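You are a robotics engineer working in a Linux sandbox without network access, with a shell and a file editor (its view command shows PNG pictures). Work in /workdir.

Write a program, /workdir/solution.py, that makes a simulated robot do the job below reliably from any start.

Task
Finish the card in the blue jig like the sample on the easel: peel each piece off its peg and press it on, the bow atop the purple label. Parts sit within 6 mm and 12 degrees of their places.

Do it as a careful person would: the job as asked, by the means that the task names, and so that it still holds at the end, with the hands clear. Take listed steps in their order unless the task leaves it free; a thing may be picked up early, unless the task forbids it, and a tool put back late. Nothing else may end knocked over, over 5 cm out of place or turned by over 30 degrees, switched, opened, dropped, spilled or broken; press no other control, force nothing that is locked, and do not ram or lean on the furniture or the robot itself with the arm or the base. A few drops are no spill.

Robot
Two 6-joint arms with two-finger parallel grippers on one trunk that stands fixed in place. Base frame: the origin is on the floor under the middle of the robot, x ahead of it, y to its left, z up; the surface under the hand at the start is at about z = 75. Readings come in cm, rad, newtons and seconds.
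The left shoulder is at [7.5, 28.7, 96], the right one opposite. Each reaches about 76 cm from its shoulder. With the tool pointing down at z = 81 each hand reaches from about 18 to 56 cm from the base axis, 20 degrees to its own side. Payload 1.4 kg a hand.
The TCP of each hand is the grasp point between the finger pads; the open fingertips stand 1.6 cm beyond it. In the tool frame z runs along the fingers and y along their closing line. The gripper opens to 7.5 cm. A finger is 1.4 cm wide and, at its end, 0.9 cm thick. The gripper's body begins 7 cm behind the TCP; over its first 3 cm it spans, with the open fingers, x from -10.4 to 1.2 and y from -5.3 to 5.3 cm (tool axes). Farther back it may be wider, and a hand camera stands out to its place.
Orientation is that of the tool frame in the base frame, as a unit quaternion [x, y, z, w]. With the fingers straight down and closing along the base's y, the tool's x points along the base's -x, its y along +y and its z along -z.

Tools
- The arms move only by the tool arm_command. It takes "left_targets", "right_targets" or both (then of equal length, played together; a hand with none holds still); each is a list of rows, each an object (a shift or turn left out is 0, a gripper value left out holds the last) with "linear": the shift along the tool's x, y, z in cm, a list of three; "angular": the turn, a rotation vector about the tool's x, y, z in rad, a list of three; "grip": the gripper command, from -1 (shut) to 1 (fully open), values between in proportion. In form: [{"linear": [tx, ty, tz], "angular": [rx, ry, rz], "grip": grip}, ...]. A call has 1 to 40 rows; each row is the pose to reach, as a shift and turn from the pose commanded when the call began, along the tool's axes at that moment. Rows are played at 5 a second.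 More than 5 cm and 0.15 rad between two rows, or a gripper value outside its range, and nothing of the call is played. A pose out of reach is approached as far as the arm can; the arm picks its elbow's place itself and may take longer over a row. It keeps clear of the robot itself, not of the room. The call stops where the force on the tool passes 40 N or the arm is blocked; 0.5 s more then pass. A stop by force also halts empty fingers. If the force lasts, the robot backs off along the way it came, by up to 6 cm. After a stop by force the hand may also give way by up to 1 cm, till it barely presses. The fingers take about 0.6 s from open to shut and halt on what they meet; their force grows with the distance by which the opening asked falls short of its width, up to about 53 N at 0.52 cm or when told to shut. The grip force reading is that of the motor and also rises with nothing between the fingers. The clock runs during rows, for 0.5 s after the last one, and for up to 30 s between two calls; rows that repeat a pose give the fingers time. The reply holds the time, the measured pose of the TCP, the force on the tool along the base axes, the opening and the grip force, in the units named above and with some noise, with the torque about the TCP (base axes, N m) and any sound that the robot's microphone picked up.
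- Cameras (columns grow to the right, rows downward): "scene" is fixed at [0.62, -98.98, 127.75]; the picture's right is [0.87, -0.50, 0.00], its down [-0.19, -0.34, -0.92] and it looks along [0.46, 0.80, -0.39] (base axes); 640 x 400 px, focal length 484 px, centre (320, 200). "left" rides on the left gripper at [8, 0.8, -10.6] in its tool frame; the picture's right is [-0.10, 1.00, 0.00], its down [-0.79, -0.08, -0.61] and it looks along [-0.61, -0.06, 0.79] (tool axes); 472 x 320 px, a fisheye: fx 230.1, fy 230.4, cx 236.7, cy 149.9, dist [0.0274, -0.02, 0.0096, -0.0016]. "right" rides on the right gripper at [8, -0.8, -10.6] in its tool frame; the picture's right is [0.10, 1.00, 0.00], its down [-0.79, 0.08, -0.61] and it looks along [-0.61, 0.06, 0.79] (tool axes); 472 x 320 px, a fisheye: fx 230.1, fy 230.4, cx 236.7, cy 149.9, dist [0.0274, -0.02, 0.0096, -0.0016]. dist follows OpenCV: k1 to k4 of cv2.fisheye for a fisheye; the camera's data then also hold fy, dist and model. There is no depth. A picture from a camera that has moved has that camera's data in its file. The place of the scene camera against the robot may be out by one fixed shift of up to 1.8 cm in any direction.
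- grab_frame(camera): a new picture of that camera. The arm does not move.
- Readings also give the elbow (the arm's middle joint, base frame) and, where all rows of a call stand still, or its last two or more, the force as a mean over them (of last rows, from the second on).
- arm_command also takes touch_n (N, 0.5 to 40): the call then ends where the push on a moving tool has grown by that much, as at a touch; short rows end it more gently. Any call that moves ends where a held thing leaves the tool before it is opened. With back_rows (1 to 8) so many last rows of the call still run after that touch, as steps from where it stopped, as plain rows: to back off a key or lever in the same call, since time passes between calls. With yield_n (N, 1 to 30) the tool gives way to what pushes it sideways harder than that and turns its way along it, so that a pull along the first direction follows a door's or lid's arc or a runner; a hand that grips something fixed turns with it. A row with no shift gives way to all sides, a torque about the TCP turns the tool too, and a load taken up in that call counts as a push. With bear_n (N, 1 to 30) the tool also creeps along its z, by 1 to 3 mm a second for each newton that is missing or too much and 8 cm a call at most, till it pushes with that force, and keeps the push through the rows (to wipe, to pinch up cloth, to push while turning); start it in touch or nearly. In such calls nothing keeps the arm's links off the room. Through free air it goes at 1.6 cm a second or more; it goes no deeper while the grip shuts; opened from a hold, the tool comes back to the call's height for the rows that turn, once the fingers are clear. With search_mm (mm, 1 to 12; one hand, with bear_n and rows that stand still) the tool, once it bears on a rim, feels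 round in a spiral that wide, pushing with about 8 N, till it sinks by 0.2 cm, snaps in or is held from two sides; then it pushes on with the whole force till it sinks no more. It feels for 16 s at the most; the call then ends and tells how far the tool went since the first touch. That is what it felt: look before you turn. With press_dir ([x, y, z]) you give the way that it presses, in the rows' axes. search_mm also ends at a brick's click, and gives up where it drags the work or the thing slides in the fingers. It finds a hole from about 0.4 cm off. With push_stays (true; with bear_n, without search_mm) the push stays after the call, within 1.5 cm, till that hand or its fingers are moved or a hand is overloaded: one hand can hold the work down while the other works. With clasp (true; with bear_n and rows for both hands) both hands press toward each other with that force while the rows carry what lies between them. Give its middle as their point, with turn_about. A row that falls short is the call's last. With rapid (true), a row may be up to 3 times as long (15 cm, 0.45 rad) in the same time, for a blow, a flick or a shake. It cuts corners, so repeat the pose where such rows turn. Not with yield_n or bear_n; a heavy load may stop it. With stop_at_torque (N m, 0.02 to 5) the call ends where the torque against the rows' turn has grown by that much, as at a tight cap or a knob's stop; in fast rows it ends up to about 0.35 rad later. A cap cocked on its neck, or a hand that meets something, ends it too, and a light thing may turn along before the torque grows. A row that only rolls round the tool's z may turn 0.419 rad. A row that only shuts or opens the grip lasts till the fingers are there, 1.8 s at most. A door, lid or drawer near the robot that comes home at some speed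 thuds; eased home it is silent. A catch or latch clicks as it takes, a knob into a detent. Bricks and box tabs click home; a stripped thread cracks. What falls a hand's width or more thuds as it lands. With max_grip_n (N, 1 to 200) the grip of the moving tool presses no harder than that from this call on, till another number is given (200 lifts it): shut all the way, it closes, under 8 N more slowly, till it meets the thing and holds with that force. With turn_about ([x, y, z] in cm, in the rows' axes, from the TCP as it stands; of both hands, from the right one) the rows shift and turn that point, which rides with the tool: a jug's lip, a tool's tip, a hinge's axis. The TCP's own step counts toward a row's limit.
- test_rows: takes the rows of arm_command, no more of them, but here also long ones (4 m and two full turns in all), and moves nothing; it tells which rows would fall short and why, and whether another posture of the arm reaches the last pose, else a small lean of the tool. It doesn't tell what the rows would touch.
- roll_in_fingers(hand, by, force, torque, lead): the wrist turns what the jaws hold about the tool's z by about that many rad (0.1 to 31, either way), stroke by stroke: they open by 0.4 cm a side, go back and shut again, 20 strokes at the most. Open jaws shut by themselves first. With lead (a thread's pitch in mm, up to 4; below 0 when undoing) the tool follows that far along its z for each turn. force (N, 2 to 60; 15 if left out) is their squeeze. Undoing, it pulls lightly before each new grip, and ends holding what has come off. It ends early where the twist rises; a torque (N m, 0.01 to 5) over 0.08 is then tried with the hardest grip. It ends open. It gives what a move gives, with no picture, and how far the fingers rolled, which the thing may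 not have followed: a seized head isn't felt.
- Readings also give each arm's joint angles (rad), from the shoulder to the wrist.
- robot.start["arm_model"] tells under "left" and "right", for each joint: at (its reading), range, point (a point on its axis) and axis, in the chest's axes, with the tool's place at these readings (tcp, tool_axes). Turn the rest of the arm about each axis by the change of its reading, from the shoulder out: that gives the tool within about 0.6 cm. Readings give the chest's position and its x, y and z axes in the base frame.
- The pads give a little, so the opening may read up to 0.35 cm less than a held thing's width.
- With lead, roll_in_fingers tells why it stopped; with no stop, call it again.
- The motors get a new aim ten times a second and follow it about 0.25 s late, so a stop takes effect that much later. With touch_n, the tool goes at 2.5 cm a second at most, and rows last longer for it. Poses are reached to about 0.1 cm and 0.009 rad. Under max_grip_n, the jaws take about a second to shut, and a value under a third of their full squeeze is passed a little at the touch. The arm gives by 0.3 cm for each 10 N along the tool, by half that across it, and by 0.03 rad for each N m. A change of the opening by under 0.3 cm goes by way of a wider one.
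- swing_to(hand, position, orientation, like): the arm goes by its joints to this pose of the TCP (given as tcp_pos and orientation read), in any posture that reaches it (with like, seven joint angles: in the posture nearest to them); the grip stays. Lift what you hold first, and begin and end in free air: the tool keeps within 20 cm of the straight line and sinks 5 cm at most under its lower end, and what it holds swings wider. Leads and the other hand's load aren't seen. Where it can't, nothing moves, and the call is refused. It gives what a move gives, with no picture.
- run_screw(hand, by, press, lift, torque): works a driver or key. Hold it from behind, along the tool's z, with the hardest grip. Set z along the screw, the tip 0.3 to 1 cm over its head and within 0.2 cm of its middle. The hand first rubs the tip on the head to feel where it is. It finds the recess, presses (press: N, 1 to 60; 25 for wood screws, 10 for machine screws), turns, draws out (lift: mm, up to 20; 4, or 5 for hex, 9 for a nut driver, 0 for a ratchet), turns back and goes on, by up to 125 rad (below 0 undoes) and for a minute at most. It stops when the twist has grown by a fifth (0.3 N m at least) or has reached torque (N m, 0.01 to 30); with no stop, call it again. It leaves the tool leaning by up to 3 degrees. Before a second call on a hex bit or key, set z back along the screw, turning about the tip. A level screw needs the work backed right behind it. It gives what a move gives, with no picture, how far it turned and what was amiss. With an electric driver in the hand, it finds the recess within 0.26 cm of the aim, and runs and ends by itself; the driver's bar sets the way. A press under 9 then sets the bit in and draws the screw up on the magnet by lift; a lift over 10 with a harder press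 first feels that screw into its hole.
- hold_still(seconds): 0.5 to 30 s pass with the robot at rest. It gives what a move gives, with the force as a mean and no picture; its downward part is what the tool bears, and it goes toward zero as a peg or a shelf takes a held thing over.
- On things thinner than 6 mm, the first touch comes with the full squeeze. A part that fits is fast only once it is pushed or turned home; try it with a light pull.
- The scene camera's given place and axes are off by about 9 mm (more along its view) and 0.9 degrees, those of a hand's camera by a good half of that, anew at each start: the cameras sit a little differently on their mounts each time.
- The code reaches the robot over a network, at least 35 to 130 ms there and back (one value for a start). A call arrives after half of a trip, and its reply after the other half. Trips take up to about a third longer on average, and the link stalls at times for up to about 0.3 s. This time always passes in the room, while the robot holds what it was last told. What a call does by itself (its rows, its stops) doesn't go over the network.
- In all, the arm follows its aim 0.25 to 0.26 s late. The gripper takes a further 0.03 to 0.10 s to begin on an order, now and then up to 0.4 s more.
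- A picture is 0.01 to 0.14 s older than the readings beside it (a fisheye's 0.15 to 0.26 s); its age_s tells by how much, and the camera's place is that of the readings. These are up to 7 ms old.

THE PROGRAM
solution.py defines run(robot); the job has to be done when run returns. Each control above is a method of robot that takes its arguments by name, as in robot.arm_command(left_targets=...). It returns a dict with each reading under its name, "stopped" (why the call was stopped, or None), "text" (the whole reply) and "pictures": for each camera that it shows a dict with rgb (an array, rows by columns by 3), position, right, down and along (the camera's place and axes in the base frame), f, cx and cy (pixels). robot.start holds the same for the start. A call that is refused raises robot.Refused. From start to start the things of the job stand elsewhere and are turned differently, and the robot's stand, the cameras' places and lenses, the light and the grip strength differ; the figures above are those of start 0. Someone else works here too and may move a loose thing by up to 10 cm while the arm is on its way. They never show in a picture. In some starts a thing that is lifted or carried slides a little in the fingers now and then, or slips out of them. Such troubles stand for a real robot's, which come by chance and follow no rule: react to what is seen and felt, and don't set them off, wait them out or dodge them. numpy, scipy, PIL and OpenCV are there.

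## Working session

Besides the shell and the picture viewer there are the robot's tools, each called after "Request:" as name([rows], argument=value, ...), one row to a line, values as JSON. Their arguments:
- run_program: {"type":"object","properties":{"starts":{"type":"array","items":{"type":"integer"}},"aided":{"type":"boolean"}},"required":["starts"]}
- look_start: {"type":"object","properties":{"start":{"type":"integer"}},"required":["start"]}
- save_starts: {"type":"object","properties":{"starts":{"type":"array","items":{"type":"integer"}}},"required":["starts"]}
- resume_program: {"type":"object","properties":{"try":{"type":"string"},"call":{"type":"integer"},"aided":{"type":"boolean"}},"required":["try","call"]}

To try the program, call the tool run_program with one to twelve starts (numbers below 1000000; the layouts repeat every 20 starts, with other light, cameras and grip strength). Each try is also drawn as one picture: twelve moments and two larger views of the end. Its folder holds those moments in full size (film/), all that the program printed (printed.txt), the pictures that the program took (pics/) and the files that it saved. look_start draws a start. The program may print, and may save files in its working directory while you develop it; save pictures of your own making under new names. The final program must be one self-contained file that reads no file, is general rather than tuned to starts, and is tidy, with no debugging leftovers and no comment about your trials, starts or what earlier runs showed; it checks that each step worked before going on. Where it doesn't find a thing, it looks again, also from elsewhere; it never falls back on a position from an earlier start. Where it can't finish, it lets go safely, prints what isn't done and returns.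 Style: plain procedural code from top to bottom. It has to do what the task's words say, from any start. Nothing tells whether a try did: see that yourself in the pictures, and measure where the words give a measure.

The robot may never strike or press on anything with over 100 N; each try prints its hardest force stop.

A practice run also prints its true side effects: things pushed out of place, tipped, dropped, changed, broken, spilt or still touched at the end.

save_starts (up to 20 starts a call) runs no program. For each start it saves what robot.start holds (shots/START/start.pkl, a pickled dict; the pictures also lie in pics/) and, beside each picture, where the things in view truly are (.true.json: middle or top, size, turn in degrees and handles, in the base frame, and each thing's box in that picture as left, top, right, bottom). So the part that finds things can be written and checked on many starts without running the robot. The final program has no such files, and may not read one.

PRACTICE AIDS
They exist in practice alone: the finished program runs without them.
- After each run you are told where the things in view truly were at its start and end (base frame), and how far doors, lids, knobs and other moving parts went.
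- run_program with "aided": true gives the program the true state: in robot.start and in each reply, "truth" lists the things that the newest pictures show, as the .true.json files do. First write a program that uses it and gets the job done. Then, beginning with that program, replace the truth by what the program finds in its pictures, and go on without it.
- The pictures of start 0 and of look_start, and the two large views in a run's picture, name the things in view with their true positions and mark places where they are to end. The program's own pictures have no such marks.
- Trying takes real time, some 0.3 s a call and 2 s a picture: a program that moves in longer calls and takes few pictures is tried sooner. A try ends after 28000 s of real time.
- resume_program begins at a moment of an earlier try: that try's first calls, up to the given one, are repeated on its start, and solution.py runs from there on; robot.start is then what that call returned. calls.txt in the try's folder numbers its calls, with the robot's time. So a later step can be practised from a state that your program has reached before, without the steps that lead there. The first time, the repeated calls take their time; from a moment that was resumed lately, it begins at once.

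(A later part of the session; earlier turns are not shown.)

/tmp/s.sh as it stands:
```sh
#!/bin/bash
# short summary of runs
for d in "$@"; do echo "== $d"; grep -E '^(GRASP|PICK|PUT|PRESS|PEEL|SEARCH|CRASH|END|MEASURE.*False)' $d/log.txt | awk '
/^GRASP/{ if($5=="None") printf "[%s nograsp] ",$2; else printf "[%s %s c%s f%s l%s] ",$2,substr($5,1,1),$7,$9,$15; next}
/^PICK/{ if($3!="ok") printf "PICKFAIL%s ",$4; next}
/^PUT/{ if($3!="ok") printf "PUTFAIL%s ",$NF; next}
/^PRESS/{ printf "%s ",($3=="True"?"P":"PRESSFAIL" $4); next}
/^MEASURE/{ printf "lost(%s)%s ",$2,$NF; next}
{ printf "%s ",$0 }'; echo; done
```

Request:
run_program(starts=[126,197,119,109,111,116], aided=true)

```text
start 126: the program ran to its end; ended at 848 s after 426 calls; force stops 0; side effects: none; picture: runs/061_start126/film.png
truly, at the start (base frame, cm): moon sticker middle [45.1, -6.4, 75.2], turned 82.0 degrees; round label sticker middle [43.4, -25.0, 75.2], turned 114.0 degrees; pumpkin sticker middle [27.9, -28.1, 75.6], turned -13.0 degrees; bat sticker middle [21.6, -1.7, 75.7], turned -152.0 degrees; banner sticker middle [35.7, -5.9, 75.8], turned -171.0 degrees; ribbon bow middle [30.9, -15.9, 76.0], turned -66.0 degrees; bare black card middle [31.5, 6.0, 75.7], turned -90.0 degrees; glue stick cap middle [50.0, 4.5, 82.8], turned 90.0 degrees; sample easel middle [28.5, 25.0, 82.5], turned -93.0 degrees; glue stick middle [50.0, 4.5, 79.0], turned 90.0 degrees; punch lever middle [57.8, -13.5, 80.4], turned to -0.0 degrees (shut 0.0, open 17.0); circle punch middle [58.0, -13.5, 77.3], turned 90.0 degrees; tablet middle [61.5, -42.4, 75.8], turned 90.0 degrees; purple card strip middle [62.0, -4.5, 75.0], turned 93.0 degrees; burnisher middle [68.0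, -27.0, 75.2], turned 90.0 degrees
truly, at the end (base frame, cm): moon sticker middle [34.7, 5.7, 76.0], turned -19.0 degrees; round label sticker middle [34.4, 5.5, 76.4], turned -91.0 degrees; pumpkin sticker middle [28.3, 8.6, 76.0], turned -89.0 degrees; bat sticker middle [29.6, 4.0, 76.0], turned -90.0 degrees; banner sticker middle [26.8, 3.8, 76.0], turned -90.0 degrees; ribbon bow middle [35.2, 5.4, 77.0], turned -89.0 degrees; sample easel middle [28.5, 25.0, 82.5], turned -93.0 degrees; tablet middle [61.5, -42.4, 75.8], turned 90.0 degrees; bare black card middle [31.5, 6.0, 75.7], turned -90.0 degrees; punch lever middle [57.8, -13.5, 80.4], turned to -0.0 degrees (shut 0.0, open 17.0); circle punch middle [58.0, -13.5, 77.3], turned 90.0 degrees; glue stick cap middle [50.0, 4.5, 82.8], turned 90.0 degrees; glue stick middle [50.0, 4.5, 79.0], turned 90.0 degrees; burnisher middle [68.0, -27.0, 75.2], turned 90.0 degrees
truly, parts that move: punch lever turns from 0 (shut) to 17 (open) degrees: -0 at the start, -0 to -0 on the way, -0 at the end; press crank turns from 0 (shut) to 1440 (open) degrees: 0 at the start, 0 to 0 on the way, 0 at the end; tablet power key slides from 0 (shut) to 2 (open) mm: -0 at the start, -0 to -0 on the way, -0 at the end; steel roller turns from -10 (shut) to 1100 (open) degrees: 0 at the start, 0 to 0 on the way, 0 at the end
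All six pieces are pressed on in their places.

start 197: the program ran to its end; ended at 1160 s after 526 calls; force stops 0; side effects: none; picture: runs/061_start197/film.png
truly, at the start (base frame, cm): moon sticker middle [38.8, -12.0, 75.2], turned 23.0 degrees; round label sticker middle [17.4, -16.8, 75.6], turned -122.0 degrees; pumpkin sticker middle [24.3, 2.5, 75.6], turned -121.0 degrees; bat sticker middle [38.0, -3.4, 75.2], turned 40.0 degrees; banner sticker middle [36.0, -24.4, 75.2], turned -93.0 degrees; ribbon bow middle [16.1, -5.8, 75.4], turned 131.0 degrees; bare black card middle [26.5, 11.0, 75.7], turned -90.0 degrees; glue stick cap middle [45.0, 9.5, 82.8], turned 90.0 degrees; glue stick middle [45.0, 9.5, 79.0], turned 90.0 degrees; sample easel middle [24.9, 25.9, 82.5], turned -86.0 degrees; punch lever middle [52.8, -8.5, 80.4], turned to -0.0 degrees (shut 0.0, open 17.0); tablet middle [56.5, -37.4, 75.8], turned 90.0 degrees; circle punch middle [53.0, -8.5, 77.3], turned 90.0 degrees; purple card strip middle [57.0, 0.5, 75.0], turned 93.0 degrees; burnisher middle [63.0, -22.1, 75.2], turned 90.0 degrees; pick-up tool middle [68.5, -20.6, 75.9], turned -13.0 degrees
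truly, at the end (base frame, cm): moon sticker middle [29.8, 10.9, 76.0], turned -117.0 degrees; round label sticker middle [29.3, 10.5, 76.4], turned -91.0 degrees; pumpkin sticker middle [23.2, 13.6, 76.0], turned -90.0 degrees; bat sticker middle [24.4, 9.0, 76.0], turned -90.0 degrees; banner sticker middle [21.6, 8.9, 76.0], turned -89.0 degrees; ribbon bow middle [30.4, 10.5, 77.0], turned -90.0 degrees; sample easel middle [24.9, 25.9, 82.5], turned -86.0 degrees; tablet middle [56.5, -37.4, 75.8], turned 90.0 degrees; tablet power key middle [53.0, -23.7, 75.8], slid to -0.0 (shut 0.0, open 0.2); glue stick cap middle [45.0, 9.5, 82.8], turned 90.0 degrees; bare black card middle [26.5, 11.0, 75.7], turned -90.0 degrees; glue stick middle [45.0, 9.5, 79.0], turned 90.0 degrees; punch lever middle [52.8, -8.5, 80.4], turned to -0.0 degrees (shut 0.0, open 17.0); press crank middle [71.0, 30.9, 88.2], turned to 0.0 degrees (shut 0.0, open 1440.0); bare acrylic block middle [59.9, -57.1, 75.9], turned 130.0 degrees; circle punch middle [53.0, -8.5, 77.3], turned 90.0 degrees
truly, parts that move: punch lever turns from 0 (shut) to 17 (open) degrees: -0 at the start, -0 to -0 on the way, -0 at the end; steel roller turns from -10 (shut) to 1100 (open) degrees: 0 at the start, 0 to 0 on the way, 0 at the end; press crank turns from 0 (shut) to 1440 (open) degrees: 0 at the start, 0 to 0 on the way, 0 at the end; tablet power key slides from 0 (shut) to 2 (open) mm: -0 at the start, -0 to -0 on the way, -0 at the end
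All six pieces are pressed on in their places.

start 119: the program ran to its end; ended at 1131 s after 534 calls; force stops 0; side effects: none; picture: runs/061_start119/film.png
truly, at the start (base frame, cm): moon sticker middle [23.6, 5.7, 76.0], turned 154.0 degrees; round label sticker middle [17.2, -23.2, 75.2], turned -118.0 degrees; pumpkin sticker middle [39.7, -16.6, 75.2], turned -171.0 degrees; bat sticker middle [17.0, -11.9, 75.6], turned -177.0 degrees; banner sticker middle [34.8, -10.7, 75.7], turned -99.0 degrees; ribbon bow middle [35.2, 3.7, 76.0], turned -62.0 degrees; bare black card middle [26.5, 11.0, 75.7], turned -90.0 degrees; glue stick cap middle [45.0, 9.5, 82.8], turned 90.0 degrees; glue stick middle [45.0, 9.5, 79.0], turned 90.0 degrees; punch lever middle [52.8, -8.5, 80.4], turned to -0.0 degrees (shut 0.0, open 17.0); sample easel middle [36.8, 26.9, 82.5], turned -93.0 degrees; circle punch middle [53.0, -8.5, 77.3], turned 90.0 degrees; purple card strip middle [57.0, 0.5, 75.0], turned 93.0 degrees; burnisher middle [63.0, -22.0, 75.2], turned 90.0 degrees; button dish middle [65.5, -11.0, 76.2], turned 90.0 degrees; tablet middle [56.5, -37.4, 75.8], turned 90.0 degrees
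truly, at the end (base frame, cm): moon sticker middle [29.8, 10.9, 76.0], turned 174.0 degrees; round label sticker middle [29.4, 10.5, 76.4], turned -88.0 degrees; pumpkin sticker middle [23.4, 13.7, 76.0], turned -89.0 degrees; bat sticker middle [24.6, 9.0, 76.0], turned -90.0 degrees; banner sticker middle [21.7, 8.8, 76.0], turned -90.0 degrees; ribbon bow middle [30.3, 10.4, 77.0], turned -89.0 degrees; sample easel middle [36.8, 26.9, 82.5], turned -93.0 degrees; tablet middle [56.5, -37.4, 75.8], turned 90.0 degrees; tablet power key middle [53.0, -23.7, 75.8], slid to -0.0 (shut 0.0, open 0.2); glue stick cap middle [45.0, 9.5, 82.8], turned 90.0 degrees; bare black card middle [26.4, 11.1, 75.7], turned -90.0 degrees; glue stick middle [45.0, 9.5, 79.0], turned 90.0 degrees; punch lever middle [52.8, -8.5, 80.4], turned to -0.0 degrees (shut 0.0, open 17.0); press crank middle [71.0, 30.9, 88.2], turned to 0.0 degrees (shut 0.0, open 1440.0); bare acrylic block middle [59.9, -57.1, 75.9], turned 130.0 degrees; circle punch middle [53.0, -8.5, 77.3], turned 90.0 degrees
truly, parts that move: punch lever turns from 0 (shut) to 17 (open) degrees: -0 at the start, -0 to -0 on the way, -0 at the end; steel roller turns from -10 (shut) to 1100 (open) degrees: 0 at the start, 0 to 0 on the way, 0 at the end; press crank turns from 0 (shut) to 1440 (open) degrees: 0 at the start, 0 to 0 on the way, 0 at the end; tablet power key slides from 0 (shut) to 2 (open) mm: -0 at the start, -0 to -0 on the way, -0 at the end
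All six pieces are pressed on in their places.

start 109: the program ran to its end; ended at 966 s after 458 calls; force stops 0; side effects: none; picture: runs/061_start109/film.png
truly, at the start (base frame, cm): moon sticker middle [35.5, -3.3, 77.8], turned -90.0 degrees; round label sticker middle [42.2, -2.5, 75.2], turned -149.0 degrees; pumpkin sticker middle [43.5, -24.3, 75.2], turned -137.0 degrees; bat sticker middle [24.7, -20.6, 75.8], turned 133.0 degrees; banner sticker middle [24.2, -15.3, 75.8], turned -4.0 degrees; ribbon bow middle [42.7, -11.0, 75.4], turned 38.0 degrees; bare black card middle [31.5, 11.0, 75.7], turned -90.0 degrees; glue stick cap middle [50.0, 9.5, 82.8], turned 90.0 degrees; glue stick middle [50.0, 9.5, 79.0], turned 90.0 degrees; sample easel middle [42.6, 28.1, 82.5], turned -106.0 degrees; punch lever middle [57.8, -8.5, 80.4], turned to -0.0 degrees (shut 0.0, open 17.0); circle punch middle [58.0, -8.5, 77.3], turned 90.0 degrees; purple card strip middle [62.0, 0.5, 75.0], turned 93.0 degrees; tablet middle [61.5, -37.4, 75.8], turned 90.0 degrees; burnisher middle [68.0, -22.0, 75.2], turned 90.0 degrees
truly, at the end (base frame, cm): moon sticker middle [34.7, 10.8, 76.0], turned -30.0 degrees; round label sticker middle [34.5, 10.5, 76.4], turned -91.0 degrees; pumpkin sticker middle [28.5, 13.7, 76.0], turned -91.0 degrees; bat sticker middle [29.6, 9.1, 76.0], turned -90.0 degrees; banner sticker middle [26.5, 9.0, 76.0], turned -90.0 degrees; ribbon bow middle [35.1, 10.4, 77.0], turned -87.0 degrees; sample easel middle [42.6, 28.1, 82.5], turned -106.0 degrees; bare black card middle [31.5, 11.0, 75.7], turned -90.0 degrees; glue stick cap middle [50.0, 9.5, 82.8], turned 90.0 degrees; tablet middle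 [61.5, -37.4, 75.8], turned 90.0 degrees; glue stick middle [50.0, 9.5, 79.0], turned 90.0 degrees; punch lever middle [57.8, -8.5, 80.4], turned to -0.0 degrees (shut 0.0, open 17.0); bare acrylic block middle [64.9, -57.1, 75.9], turned 130.0 degrees; circle punch middle [58.0, -8.5, 77.3], turned 90.0 degrees
truly, parts that move: punch lever turns from 0 (shut) to 17 (open) degrees: -0 at the start, -0 to -0 on the way, -0 at the end; press crank turns from 0 (shut) to 1440 (open) degrees: 0 at the start, 0 to 0 on the way, 0 at the end; steel roller turns from -10 (shut) to 1100 (open) degrees: 0 at the start, 0 to 0 on the way, 0 at the end; tablet power key slides from 0 (shut) to 2 (open) mm: -0 at the start, -0 to -0 on the way, -0 at the end
All six pieces are pressed on in their places.

start 111: the program ran to its end; ended at 1027 s after 511 calls; force stops 0; side effects: none; picture: runs/061_start111/film.png
truly, at the start (base frame, cm): moon sticker middle [47.8, 6.4, 75.9], turned 150.0 degrees; round label sticker middle [46.9, -13.5, 75.8], turned 41.0 degrees; pumpkin sticker middle [56.0, -18.1, 75.2], turned 6.0 degrees; bat sticker middle [58.6, -8.7, 75.2], turned -28.0 degrees; banner sticker middle [36.5, -10.2, 75.2], turned 58.0 degrees; ribbon bow middle [46.0, -4.6, 76.0], turned 177.0 degrees; bare black card middle [46.5, 16.0, 75.7], turned -90.0 degrees; glue stick cap middle [65.0, 14.5, 82.8], turned 90.0 degrees; sample easel middle [53.8, 35.9, 82.5], turned -73.0 degrees; glue stick middle [65.0, 14.5, 79.0], turned 90.0 degrees
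truly, at the end (base frame, cm): moon sticker middle [49.7, 15.9, 76.0], turned -149.0 degrees; round label sticker middle [49.5, 15.6, 76.4], turned -90.0 degrees; pumpkin sticker middle [43.2, 18.8, 76.0], turned -89.0 degrees; bat sticker middle [44.3, 13.9, 76.0], turned -93.0 degrees; banner sticker middle [41.5, 14.0, 76.0], turned -92.0 degrees; ribbon bow middle [50.3, 15.5, 77.0], turned -90.0 degrees; sample easel middle [53.8, 35.9, 82.5], turned -73.0 degrees; bare black card middle [46.5, 16.0, 75.7], turned -90.0 degrees; glue stick cap middle [65.0, 14.5, 82.8], turned 90.0 degrees
truly, parts that move: punch lever turns from 0 (shut) to 17 (open) degrees: -0 at the start, -0 to -0 on the way, -0 at the end; press crank turns from 0 (shut) to 1440 (open) degrees: 0 at the start, 0 to 0 on the way, 0 at the end; steel roller turns from -10 (shut) to 1100 (open) degrees: 0 at the start, 0 to 0 on the way, 0 at the end; tablet power key slides from 0 (shut) to 2 (open) mm: -0 at the start, -0 to -0 on the way, -0 at the end
All six pieces are pressed on in their places.

start 116: the program ran to its end; ended at 1386 s after 679 calls; force stops 0; side effects: none; picture: runs/061_start116/film.png
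truly, at the start (base frame, cm): moon sticker middle [60.3, -7.5, 75.2], turned 83.0 degrees; round label sticker middle [42.5, 4.8, 75.8], turned -137.0 degrees; pumpkin sticker middle [53.1, 11.3, 76.0], turned -9.0 degrees; bat sticker middle [38.3, -19.8, 75.2], turned -6.0 degrees; banner sticker middle [53.8, -16.1, 75.8], turned -167.0 degrees; ribbon bow middle [35.6, -6.7, 75.4], turned 70.0 degrees; bare black card middle [46.5, 16.0, 75.7], turned -90.0 degrees; sample easel middle [44.7, 35.7, 82.5], turned -105.0 degrees; glue stick cap middle [65.0, 14.5, 82.8], turned 90.0 degrees; glue stick middle [65.0, 14.5, 79.0], turned 90.0 degrees
truly, at the end (base frame, cm): moon sticker middle [49.8, 16.0, 76.0], turned 64.0 degrees; round label sticker middle [49.4, 15.5, 76.4], turned -90.0 degrees; pumpkin sticker middle [43.2, 18.6, 76.0], turned -89.0 degrees; bat sticker middle [44.5, 14.0, 76.0], turned -91.0 degrees; banner sticker middle [41.7, 14.0, 76.0], turned -90.0 degrees; ribbon bow middle [50.3, 15.4, 77.0], turned -89.0 degrees; sample easel middle [44.7, 35.7, 82.5], turned -105.0 degrees; bare black card middle [46.5, 16.0, 75.7], turned -90.0 degrees; glue stick cap middle [65.0, 14.5, 82.8], turned 90.0 degrees
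truly, parts that move: punch lever turns from 0 (shut) to 17 (open) degrees: -0 at the start, -0 to -0 on the way, -0 at the end; press crank turns from 0 (shut) to 1440 (open) degrees: 0 at the start, 0 to 0 on the way, 0 at the end; tablet power key slides from 0 (shut) to 2 (open) mm: -0 at the start, -0 to -0 on the way, -0 at the end; steel roller turns from -10 (shut) to 1100 (open) degrees: 0 at the start, 0 to 0 on the way, 0 at the end
All six pieces are pressed on in their places.
```

```bash
cd /workdir; cp -r src src_bak_061; ls; wc -l src/*; cat build.sh; /tmp/s.sh runs/061_* | head -80
```

```text
__pycache__
all.pkl
build.sh
dev.py
easelL.npy
fing.py
lay.py
loc.py
mont.py
off.py
pics
runs
shots
shots.pkl
solution.py
src
src_bak_052
src_bak_056
src_bak_061
start0
sub.py
tex.pkl
tr.py
up.py
v
vb.py
   80 src/00_head.py
   84 src/10_geometry.py
  175 src/20_arm.py
  218 src/30_camera.py
  121 src/40_map.py
  215 src/45_pieces.py
  117 src/50_survey.py
  128 src/60_find.py
  160 src/70_plan.py
  378 src/80_act.py
   35 src/bond.py
    6 src/collect.py
   15 src/deep.py
    1 src/dev.py
   82 src/logbot.py
   21 src/probe.py
   25 src/tilt.py
 1861 total
#!/bin/bash
cd /workdir; cat src/[0-9]*.py $( [ -n "$1" ] && echo src/logbot.py src/$1.py ) > solution.py; python -m py_compile solution.py
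== runs/061_start109
SEARCH ['bat', 'banner', 'pumpkin', 'moon', 'label', 'bow'] [bat r c3.8 f1 l0] lost(bat)#66 SEARCH ['bat'] [banner r c1.2 f1 l0] SEARCH ['bat'] P [pumpkin r c4.1 f1 l9] P [moon l c1.2 f1 l0] P P [label l c0.9 f1 l0] P [bow r c4.4 f1 l9] P P P P END calls 458 t 966.1 real 940 
== runs/061_start111
SEARCH ['bat', 'banner', 'pumpkin', 'moon', 'label', 'bow'] [bat r c9.5 f1 l29] P [banner l c4.3 f1 l0] P [pumpkin r c10.9 f0 l9] [pumpkin l c4.5 f1 l9] P [moon l c0.6 f1 l0] P [label r c5.5 f0 l0] [label l c0.9 f1 l0] P [bow l c4.3 f1 l19] [bow l c2.2 f1 l0] PEEL True P P P P END calls 511 t 1027.4 real 931 
== runs/061_start116
SEARCH ['bat', 'banner', 'pumpkin', 'moon', 'label', 'bow'] [bat r c5.7 f0 l0] [bat l c0.8 f1 l0] P [banner r c6.8 f0 l0] [banner l c3.4 f1 l0] P [pumpkin l c2.8 f1 l0] PEEL True P [moon r c12.1 f0 l29] [moon l c1.2 f1 l0] PUTFAIL#318 [moon l c1.2 f1 l0] PUTFAIL#346 lost(moon)#354 SEARCH ['moon'] [moon l c3.4 f0 l-19] PEEL True PEEL turned moon true(13.4 1.0 1.8 y134 t21) #437 SEARCH ['moon'] [moon l c2.1 f1 l9] P [label l c0.7 f1 l0] P [bow r c5.0 f0 l0] [bow l c0.8 f1 l0] P P P P END calls 679 t 1385.8 real 1221 
== runs/061_start119
SEARCH ['bat', 'banner', 'pumpkin', 'moon', 'label', 'bow'] [moon l c0.5 f1 l0] PEEL True P [bat l c11.4 f0 l-7] [bat l c11.4 f0 l-7] [bat l c0.6 f1 l0] P [label r c13.1 f0 l-11] [banner r c8.7 f0 l9] [label r c12.9 f0 l-11] [banner l c0.6 f1 l0] [label r c12.9 f0 l-11] P [pumpkin r c4.1 f1 l0] P [label r c15.3 f0 l-11] [label l c0.6 f1 l0] P [bow r c7.1 f0 l9] [bow l c0.2 f1 l0] P P P P END calls 534 t 1131.4 real 1081 
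== runs/061_start126
SEARCH ['bat', 'banner', 'pumpkin', 'moon', 'label', 'bow'] [bat l c5.4 f1 l0] [bat r c0.6 f1 l0] P [banner l c1.3 f1 l0] P [pumpkin r c4.4 f1 l0] P [moon r c0.8 f1 l0] P [label r c0.8 f1 l0] P [bow r c1.7 f1 l9] P P P P END calls 426 t 847.9 real 810 
== runs/061_start197
SEARCH ['bat', 'banner', 'pumpkin', 'moon', 'label', 'bow'] [bat r c1.7 f1 l0] P [label r c10.1 f0 l-7] [bow nograsp] [bow nograsp] [banner r c6.0 f1 l-19] PEEL swept#116 [label r c10.2 f0 l-11] [bow r c10.1 f0 l-11] [bow r c10.1 f0 l-11] [label r c11.5 f0 l-11] [banner r c1.0 f1 l0] [label r c10.9 f0 l-11] P [pumpkin l c11.6 f1 l-15] PICKFAIL#243 [pumpkin l c9.5 f0 l0] [pumpkin l c3.9 f1 l-9] P [moon r c1.5 f1 l0] P [label l c10.1 f1 l-7] P [bow l c0.2 f1 l0] P P P P END calls 526 t 1160.1 real 1114 
```

```bash
cd /workdir; cat src/00_head.py src/10_geometry.py src/20_arm.py
```

```text
"""Finish the card in the blue jig: take each piece, lay it in its place and press it on.

Lengths are in cm. The card's frame has its origin on the table under the middle of the card,
x to the card's right, y to its top and z up.
"""
from itertools import product

import cv2
import numpy as np
from numpy.linalg import inv
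from scipy.ndimage import map_coordinates, maximum_filter1d
from scipy.optimize import least_squares
from scipy.spatial.transform import Rotation
from scipy.special import ndtr

UP = np.array([0.0, 0.0, 1.0])
HANDS = {"left": 1, "right": -1}
TABLE_Z = 75.0
SAG = 0.4

# The gripper, in the tool's axes from the fingertips; a finger's y counts outward from its pad.
TIP = 1.6
FULL_GAP = 7.5
JOINT_SPARE = np.array([0.1, 0.1, 0.0, 0.45, 0.03, 0.1, 0.06])
FINGER_OUTLINE = [(-3.59, 0, -4.5), (-2.09, 0, -2.1), (-0.4, 0, -0.05), (0.6, 0, 0), (0.6, 0.3, 0),
                  (0.88, 0.61, -3.06), (0.92, 1.96, -6.4)]
FINGER_PARTS = [FINGER_OUTLINE[1:6] + [(0.88, 0, -3.06)],
                FINGER_OUTLINE[:2] + FINGER_OUTLINE[5:] + [(-6.5, 0, -8), (0.9, 0, -8), (0.9, 2.3, -7.5)]]
# The steps that enclose a finger: height above the tip, back, front, thickness, and the number of points along and across.
FINGER_LEVELS = [(-0.04, -0.72, 0.72, 0.9, 3, 3), (1.12, -3.15, 0.9, 1.0, 6, 2), (2.9, -5.1, 1.0, 1.4, 8, 2),
                 (4.7, -7.2, 1.0, 2.0, 6, 2), (6.4, -9.0, 1.0, 2.4, 6, 2)]
# Boxes round the other parts: bounds, and heights above the tips. The wrist's motor counts from the axis of its roll.
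BODY = [((-10.4, 1.2, -5.3, 5.3), (8.6, 11.6)), ((-9, 1.2, -4, 4), (15, 20)), ((1.2, 9.7, -2.2, 2.2), (10.6, 15))]
WRIST_MOTOR, ROLL_AXIS = [((-8.6, -3, -3.4, 3.4), (14.8, 21))], (-4.4, 0, 0)
BODY_EDGE = (1.2, 0, -8.2)
CAMERA_AXES = {hand: [(-0.0975 * side, 0.9952, 0), (-0.787, -0.077 * side, -0.612), (-0.609, -0.0596 * side, 0.791)]
               for hand, side in HANDS.items()}

COLOURS = {name: np.array(rgb, float) for name, rgb in {
    "card": (46, 36, 38), "jig": (92, 138, 165), "mat": (190, 151, 158), "wood": (207, 172, 127),
    "white": (240, 236, 228), "tape": (110, 170, 155), "brown": (115, 88, 58), "grey": (135, 133, 128),
    "yellow": (262, 255, 145), "purple": (117, 67, 148), "orange": (250, 148, 63), "lilac": (175, 123, 200),
    "green": (165, 195, 95), "navy": (90, 82, 112), "black": (52, 50, 50), "shade": (105, 78, 83)}.items()}

# The station's plates: colour, colour around it, bounds (x0, x1, y0, y1), height of top and of foot.
PLATES = [("card", "jig", (-5.44, 5.44, -7.05, 7.05), 0.8, 0.8),
          ("jig", "mat", (-6.86, 6.86, -8.46, 8.46), 0.8, 0.0),
          ("wood", "mat", (10.6, 32.43, -7.92, 7.92), 0.6, 0.0),
          ("mat", "white", (-27.6, 34.98, -11.48, 12.97), 0.0, 0.0)]

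PEGS = [(14.3, 3.98), (22.3, 3.98), (29.5, 3.98), (14.3, -4.5), (22.1, -4.5), (29.0, -4.5)]
PEG_RADIUS, PEG_TOP = 0.6, 2.55
# Room left for the tools behind the mat (bounds, height), and for the easel until its place is known.
KEEP_OUT = [((0.1, 2.9, 17.1, 19.9), 9.5), ((16, 23, 19.7, 25), 6.5), ((16, 23, 25, 34), 8.5), ((34.5, 63, 20.5, 40), 2.0),
            ((-40, -4, 24, 50), 18.0)]
EASEL_ROOM = ((-30, -7, -11, 22), 15.3)
# The easel about the middle of its foot: half width, half depth, height, and the slope and middle of the sample.
EASEL_X, EASEL_Y, EASEL_TOP, SAMPLE_SLOPE, SAMPLE_MIDDLE = 6.8, 6.1, 15.0, 0.956, (0, -1.32, 6.28)
TABLE_EDGE = -12.0
# The slab that carries the arms (base frame), and the distance from it that the arms keep with these parts of the hand.
SLAB_FRONT, SLAB_BOTTOM, SLAB_TOP, SLAB_SPARE = 15.0, 79.8, 85.0, 1.6
SHELL = [((-9.4, 0.7, -6.1, 6.1), (5.0, 6.2, 7.4, 8.7)), ((-7.4, 0.9, -3.1, 3.1), (10, 12, 14, 16, 19, 22)),
         ((7.7, 9.4, -1.6, 1.6), (12.6, 14, 15.5))]
CELL, MAP_ORIGIN, MAP_SHAPE = 0.1, np.array([-45.0, -60.0]), (1100, 1200)

# Where the left hand stops to look for the station (x, y, yaw; base frame); the right one mirrors it.
FIRST_LOOKS = [[(37, 12, -0.5), (35, 26, -0.6)], [(42, 10, -1.0), (33, 30, 0.3)], [(30, 14, 0.0), (42, 32, -1.2)]]
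SURVEY = [(20, 9), (33, -6), (4, -4), (33, 9), (20, -6), (8, 8), (42, 0), (25, 18), (10, 17), (-4, 10), (42, 14)]
LEANS = np.radians([-30, -20, -10, 0, 10, 20, 30])
GRIP_N, PRESS_N = 7.5, 13
# The long piece that serves to rake others out from under the slab, the dip of its far end and the length of a stroke.
RAKE, RAKE_DIP, RAKE_STROKE = "banner", 0.18, 3.8
# The stroke that turns a piece over on a peg: way past the peg, height, and share of the hand's lean; and those leans.
PEG_STROKE = np.array([(-4.0, 3.05, 1), (-0.6, 3.05, 1), (0.4, 3.05, 1), (3.6, 3.05, 1), (4.2, 1.9, 0.85)])
PEG_LEANS = np.radians([-45, -35, 35, 45, 52])
# The bow's place along its y from the middle of a peg, at which it tips off.
BRINK = 0.58
# Tries for each piece, and the cost above which a grasp waits until the pieces round it are out of the way.
TRIES, AWKWARD = 16, 16


# ---------------------------------------------------------------- geometry

def pose(R, p):
    R, p = np.asarray(R, float), np.asarray(p, float)
    T = np.zeros(np.broadcast_shapes(R.shape[:-2], p.shape[:-1]) + (4, 4))
    T[..., :3, :3], T[..., :3, 3], T[..., 3, 3] = R, p, 1
    return T


def turn(v):
    """Rotation matrices of rotation vectors."""
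    v = np.array(v, float)
    return Rotation.from_rotvec(v.reshape(-1, 3)).as_matrix().reshape(v.shape + (3,))


def rotation_vector(R):
    return Rotation.from_matrix(np.array(R).reshape(-1, 3, 3)).as_rotvec().reshape(R.shape[:-1])


def spin(angle):
    return turn(np.multiply.outer(angle, UP))


def flat(x, y, z, yaw=0.0):
    return pose(spin(yaw), np.stack(np.broadcast_arrays(x, y, z), -1))


def heading(T):
    return np.arctan2(T[..., 1, 0], T[..., 0, 0])


def carry(T, points):
    """Points (n by 3) taken through one pose or through a stack of poses."""
    return points @ np.swapaxes(T[..., :3, :3], -1, -2) + T[..., None, :3, 3]


def nudge(T, x):
    """T turned about its own origin by x[:3] and shifted by x[3:], in the outer axes."""
    return pose(turn(x[..., :3]) @ T[..., :3, :3], T[..., :3, 3] + x[..., 3:])


def difference(A, B):
    """The nudge that takes B to A."""
    R = A[..., :3, :3] @ np.swapaxes(B[..., :3, :3], -1, -2)
    return np.concatenate([rotation_vector(R), A[..., :3, 3] - B[..., :3, 3]], -1)


def raised(T, height):
    return flat(0, 0, height) @ T


def pointing_down(yaw, lean=0.0):
    """Tool axes with the camera behind the fingers, as seen along yaw, and the tips leaning ahead."""
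    return spin(yaw) @ np.diag([-1.0, 1, -1]) @ turn(np.multiply.outer(lean, [0, -1.0, 0]))


def box(x0, x1, y0, y1):
    return np.array([[x0, y0], [x1, y0], [x1, y1], [x0, y1]], float)


def oval(x, y, rx, ry):
    a = np.linspace(0, 2 * np.pi, 48, endpoint=False)
    return np.c_[x + rx * np.cos(a), y + ry * np.sin(a)]


def along_rim(corners, step):
    """Points round a polygon, at most a step apart."""
    return np.concatenate([np.linspace(a, b, int(np.linalg.norm(b - a) / step) + 1, endpoint=False)
                           for a, b in zip(corners, np.roll(corners, -1, 0))])


def lattice(xs, ys, z=0.0):
    return np.stack(np.broadcast_arrays(*np.meshgrid(xs, ys), z), -1).astype(float)


def combinations(*values):
    return [column.ravel() for column in np.meshgrid(*values)]


def soft(error, scale):
    """Residuals whose squares let outliers count for little."""
    return np.sign(error) * np.sqrt(np.log1p((error / scale) ** 2))


# ---------------------------------------------------------------- the arms
# Poses are those of the fingertips in the card's frame unless a name says otherwise.

def read_tips(w, hand, q):
    """Where the motors put the fingertips (base frame), and the Jacobian there."""
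    model = w["start"]["arm_model"][hand]
    T, joints = pose(np.array(w["start"]["chest axes"]).T, w["start"]["chest position"]), []
    for i, (axis, point, at) in enumerate(zip(np.array(model["axis"]), np.array(model["point"]), model["at"])):
        R = turn(np.multiply.outer(q[..., i] - at, axis))
        T = T @ pose(R, point - R @ point)
        joints.append((T[..., :3, :3] @ axis, T[..., :3, :3] @ point + T[..., :3, 3]))
    T = T @ pose(np.array(model["tool_axes"]).T, model["tcp"]) @ flat(0, 0, TIP)
    return T, np.stack([np.concatenate([a, np.cross(a, T[..., :3, 3] - p)], -1) for a, p in joints], -1)


def error_modes(T, J):
    """How likely offsets of the joints, of the tool and of the station shift the fingertips."""
    H = np.zeros(J.shape[:-1] + (16,))
    H[..., :7] = 0.035 * J
    H[..., :3, 7:10], H[..., 3:, 10:13] = 0.01 * T[..., :3, :3], 0.2 * T[..., :3, :3]
    H[..., 3:, 13:] = np.eye(3)
    return H


def true_tips(w, hand, q):
    """Where the fingertips really are, by what the hand's camera has shown so far."""
    fit = w["fit"][hand]
    T, J = read_tips(w, hand, q)
    nearby = np.exp(-((q - fit["q"]) ** 2).sum(-1) / 0.5)[..., None]
    return inv(w["station"]) @ nudge(T, error_modes(T, J) @ fit["offsets"] + nearby * fit["rest"]), J


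def blank_fit():
    return {"A": np.eye(16), "b": np.zeros(16), "offsets": np.zeros(16), "q": 0.0, "rest": np.zeros(6), "views": 0}


def learn_tips(w, hand, q, seen):
    fit = w["fit"][hand]
    T, J = read_tips(w, hand, q)
    H, error = error_modes(T, J), difference(w["station"] @ seen, T)
    weight = np.repeat([0.006, 0.15], 3) ** -2
    fit["A"] += H.T @ (weight[:, None] * H)
    fit["b"] += H.T @ (weight * error)
    offsets = np.linalg.solve(fit["A"], fit["b"])
    fit.update(offsets=offsets, q=q, rest=error - H @ offsets, views=fit["views"] + 1)


def joints_for(w, hand, goal):
    """Joint angles for the poses, and how far they stay inside the joints' ranges (below 0: out of reach)."""
    model = w["start"]["arm_model"][hand]
    low, high = np.array(model["range"]).T
    q = np.zeros(goal.shape[:-2] + (7,)) + model["at"]
    weight = np.repeat([20.0, 1.0], 3)
    for _ in range(14):
        T, J = true_tips(w, hand, q)
        error = (weight * difference(w["station"] @ goal, w["station"] @ T))[..., None]
        Jt = np.swapaxes(J, -1, -2) * weight
        step = np.linalg.solve(Jt @ np.swapaxes(Jt, -1, -2) + np.eye(7), Jt @ error)[..., 0]
        q = q + np.clip(step, -0.6, 0.6)
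        q[..., :6] = np.clip(q[..., :6], (low + JOINT_SPARE / 2)[:6], high[:6])
        q[..., 6] = (q[..., 6] + np.pi) % (2 * np.pi) - np.pi
    room = np.minimum(q - low, high - q) - JOINT_SPARE
    return q, np.where(np.abs(error).max((-1, -2)) < 0.1, room[..., high > low].min(-1), -1.0)


def joints(w, hand):
    return np.array(w["reading"][hand + "_joint angles"])


def tips(w, hand):
    return true_tips(w, hand, joints(w, hand))[0]


def gap(w, hand):
    return w["reading"][hand + "_finger_gap"]


def bearing(w, hand):
    """The upward force on the tool."""
    return w["reading"][hand + "_contact_force"][2]


def command(w, hand, rows, **options):
    """Play the rows; gives the reason for a stop, or None."""
    try:
        w["reading"] = reply = w["robot"].arm_command(**{hand + "_targets": rows}, **options)
    except w["robot"].Refused as refusal:
        return f"refused: {refusal}"
    if "left the tool" in (reply["stopped"] or ""):
        w["load"].pop(hand, None)
    return reply["stopped"] or next((trouble for trouble in ("out of reach", "leant on") if trouble in reply["text"]), None)


def rest(w, hand):
    """Wait until the arm stands still."""
    for _ in range(6):
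        before = joints(w, hand)
        w["reading"] = w["robot"].hold_still(seconds=0.5)
        if np.abs(joints(w, hand) - before).max() < 0.005:
            return


def follow(w, hand, path, step, **options):
    """Go through the poses in rows of at most step cm."""
    q = np.concatenate([[joints(w, hand)], joints_for(w, hand, path)[0]])
    short = difference(path, true_tips(w, hand, q[1:])[0])
    if short[:, 5].max() > 0.6 or np.abs(short * [10, 10, 10, 1, 1, 1]).max() > 3:
        return "out of reach"
    read, fine = read_tips(w, hand, q)[0] @ flat(0, 0, -TIP), []
    for last, T in zip(read, read[1:]):
        move = difference(T, last)
        count = int(max(np.linalg.norm(move[3:]) / step, np.linalg.norm(move[:3]) / 0.13)) + 1
        fine += [nudge(last, move * (i + 1) / count) for i in range(count)]
    origin = read[0]
    while fine:
        local = inv(origin) @ np.array(fine[:38])
        count = int(np.argmax(np.r_[np.abs(heading(local)) > 2.6, True]))
        rows = [{"linear": T[:3, 3].tolist(), "angular": rotation_vector(T[:3, :3]).tolist()} for T in local[:count]]
        origin, fine = fine[count - 1], fine[count:]
        stopped = command(w, hand, rows + rows[-1:], **options)
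        if stopped:
            return stopped
    return None


def glide(w, hand, goal, step=1.5, **options):
    return follow(w, hand, goal[None], step, **options)


def is_at(w, hand, goal, distance, angle):
    miss = difference(goal, tips(w, hand))
    return np.linalg.norm(miss[3:] * [1, 1, 0.6]) < distance and np.linalg.norm(miss[:3]) < angle


def settle(w, hand, goal):
    """Close in on a pose nearby, against the joints' friction. True when there."""
    for _ in range(4):
        if is_at(w, hand, goal, 0.12, 0.025) or glide(w, hand, goal, 0.8):
            break
    return is_at(w, hand, goal, 0.35, 0.06)


def travel(w, hand, goal):
    """Go to a pose by a way that the wrist can turn and that passes over everything. True when there."""
    loaded = holds(w, hand)
    for attempt in range(3):
        here, q = tips(w, hand), joints(w, hand)
        there = joints_for(w, hand, goal)[0]
        move = goal[:3, 3] - here[:3, 3]
        share = np.linspace(0, 1, int(max(np.linalg.norm(move) / 2.5, np.abs(there - q).max() / 0.1)) + 2)[:, None]
        path = true_tips(w, hand, q + share * (there - q))[0]
        straight = pose(path[:, :3, :3], here[:3, 3] + share * move)
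        if attempt < 2 and joints_for(w, hand, straight)[1].min() > -0.15:
            path = straight
        path[-1] = goal
        if len(path) > 2:
            path[:, 2, 3] += maximum_filter1d(np.maximum(0, 1.2 - headroom(w, path, hand)), 3)
            path = off_slab(w, hand, path, 0.7 + attempt)
            path[:, 2, 3] += maximum_filter1d(np.maximum(0, 1.2 - headroom(w, path, hand)), 3)
        stopped = follow(w, hand, np.concatenate([path, goal[None]]), 3.0 if loaded else 4.0)
        if not stopped and is_at(w, hand, goal, 1.0, 0.08):
            return True
        if loaded and not holds(w, hand):
            break
    return False


def holds(w, hand):
    return hand in w["load"] and gap(w, hand) > 0.6


def set_gap(w, hand, width, force=200):
    return command(w, hand, [{"grip": float(np.clip(2 * width / FULL_GAP - 1, -1, 1))}] * 2, max_grip_n=force)
```

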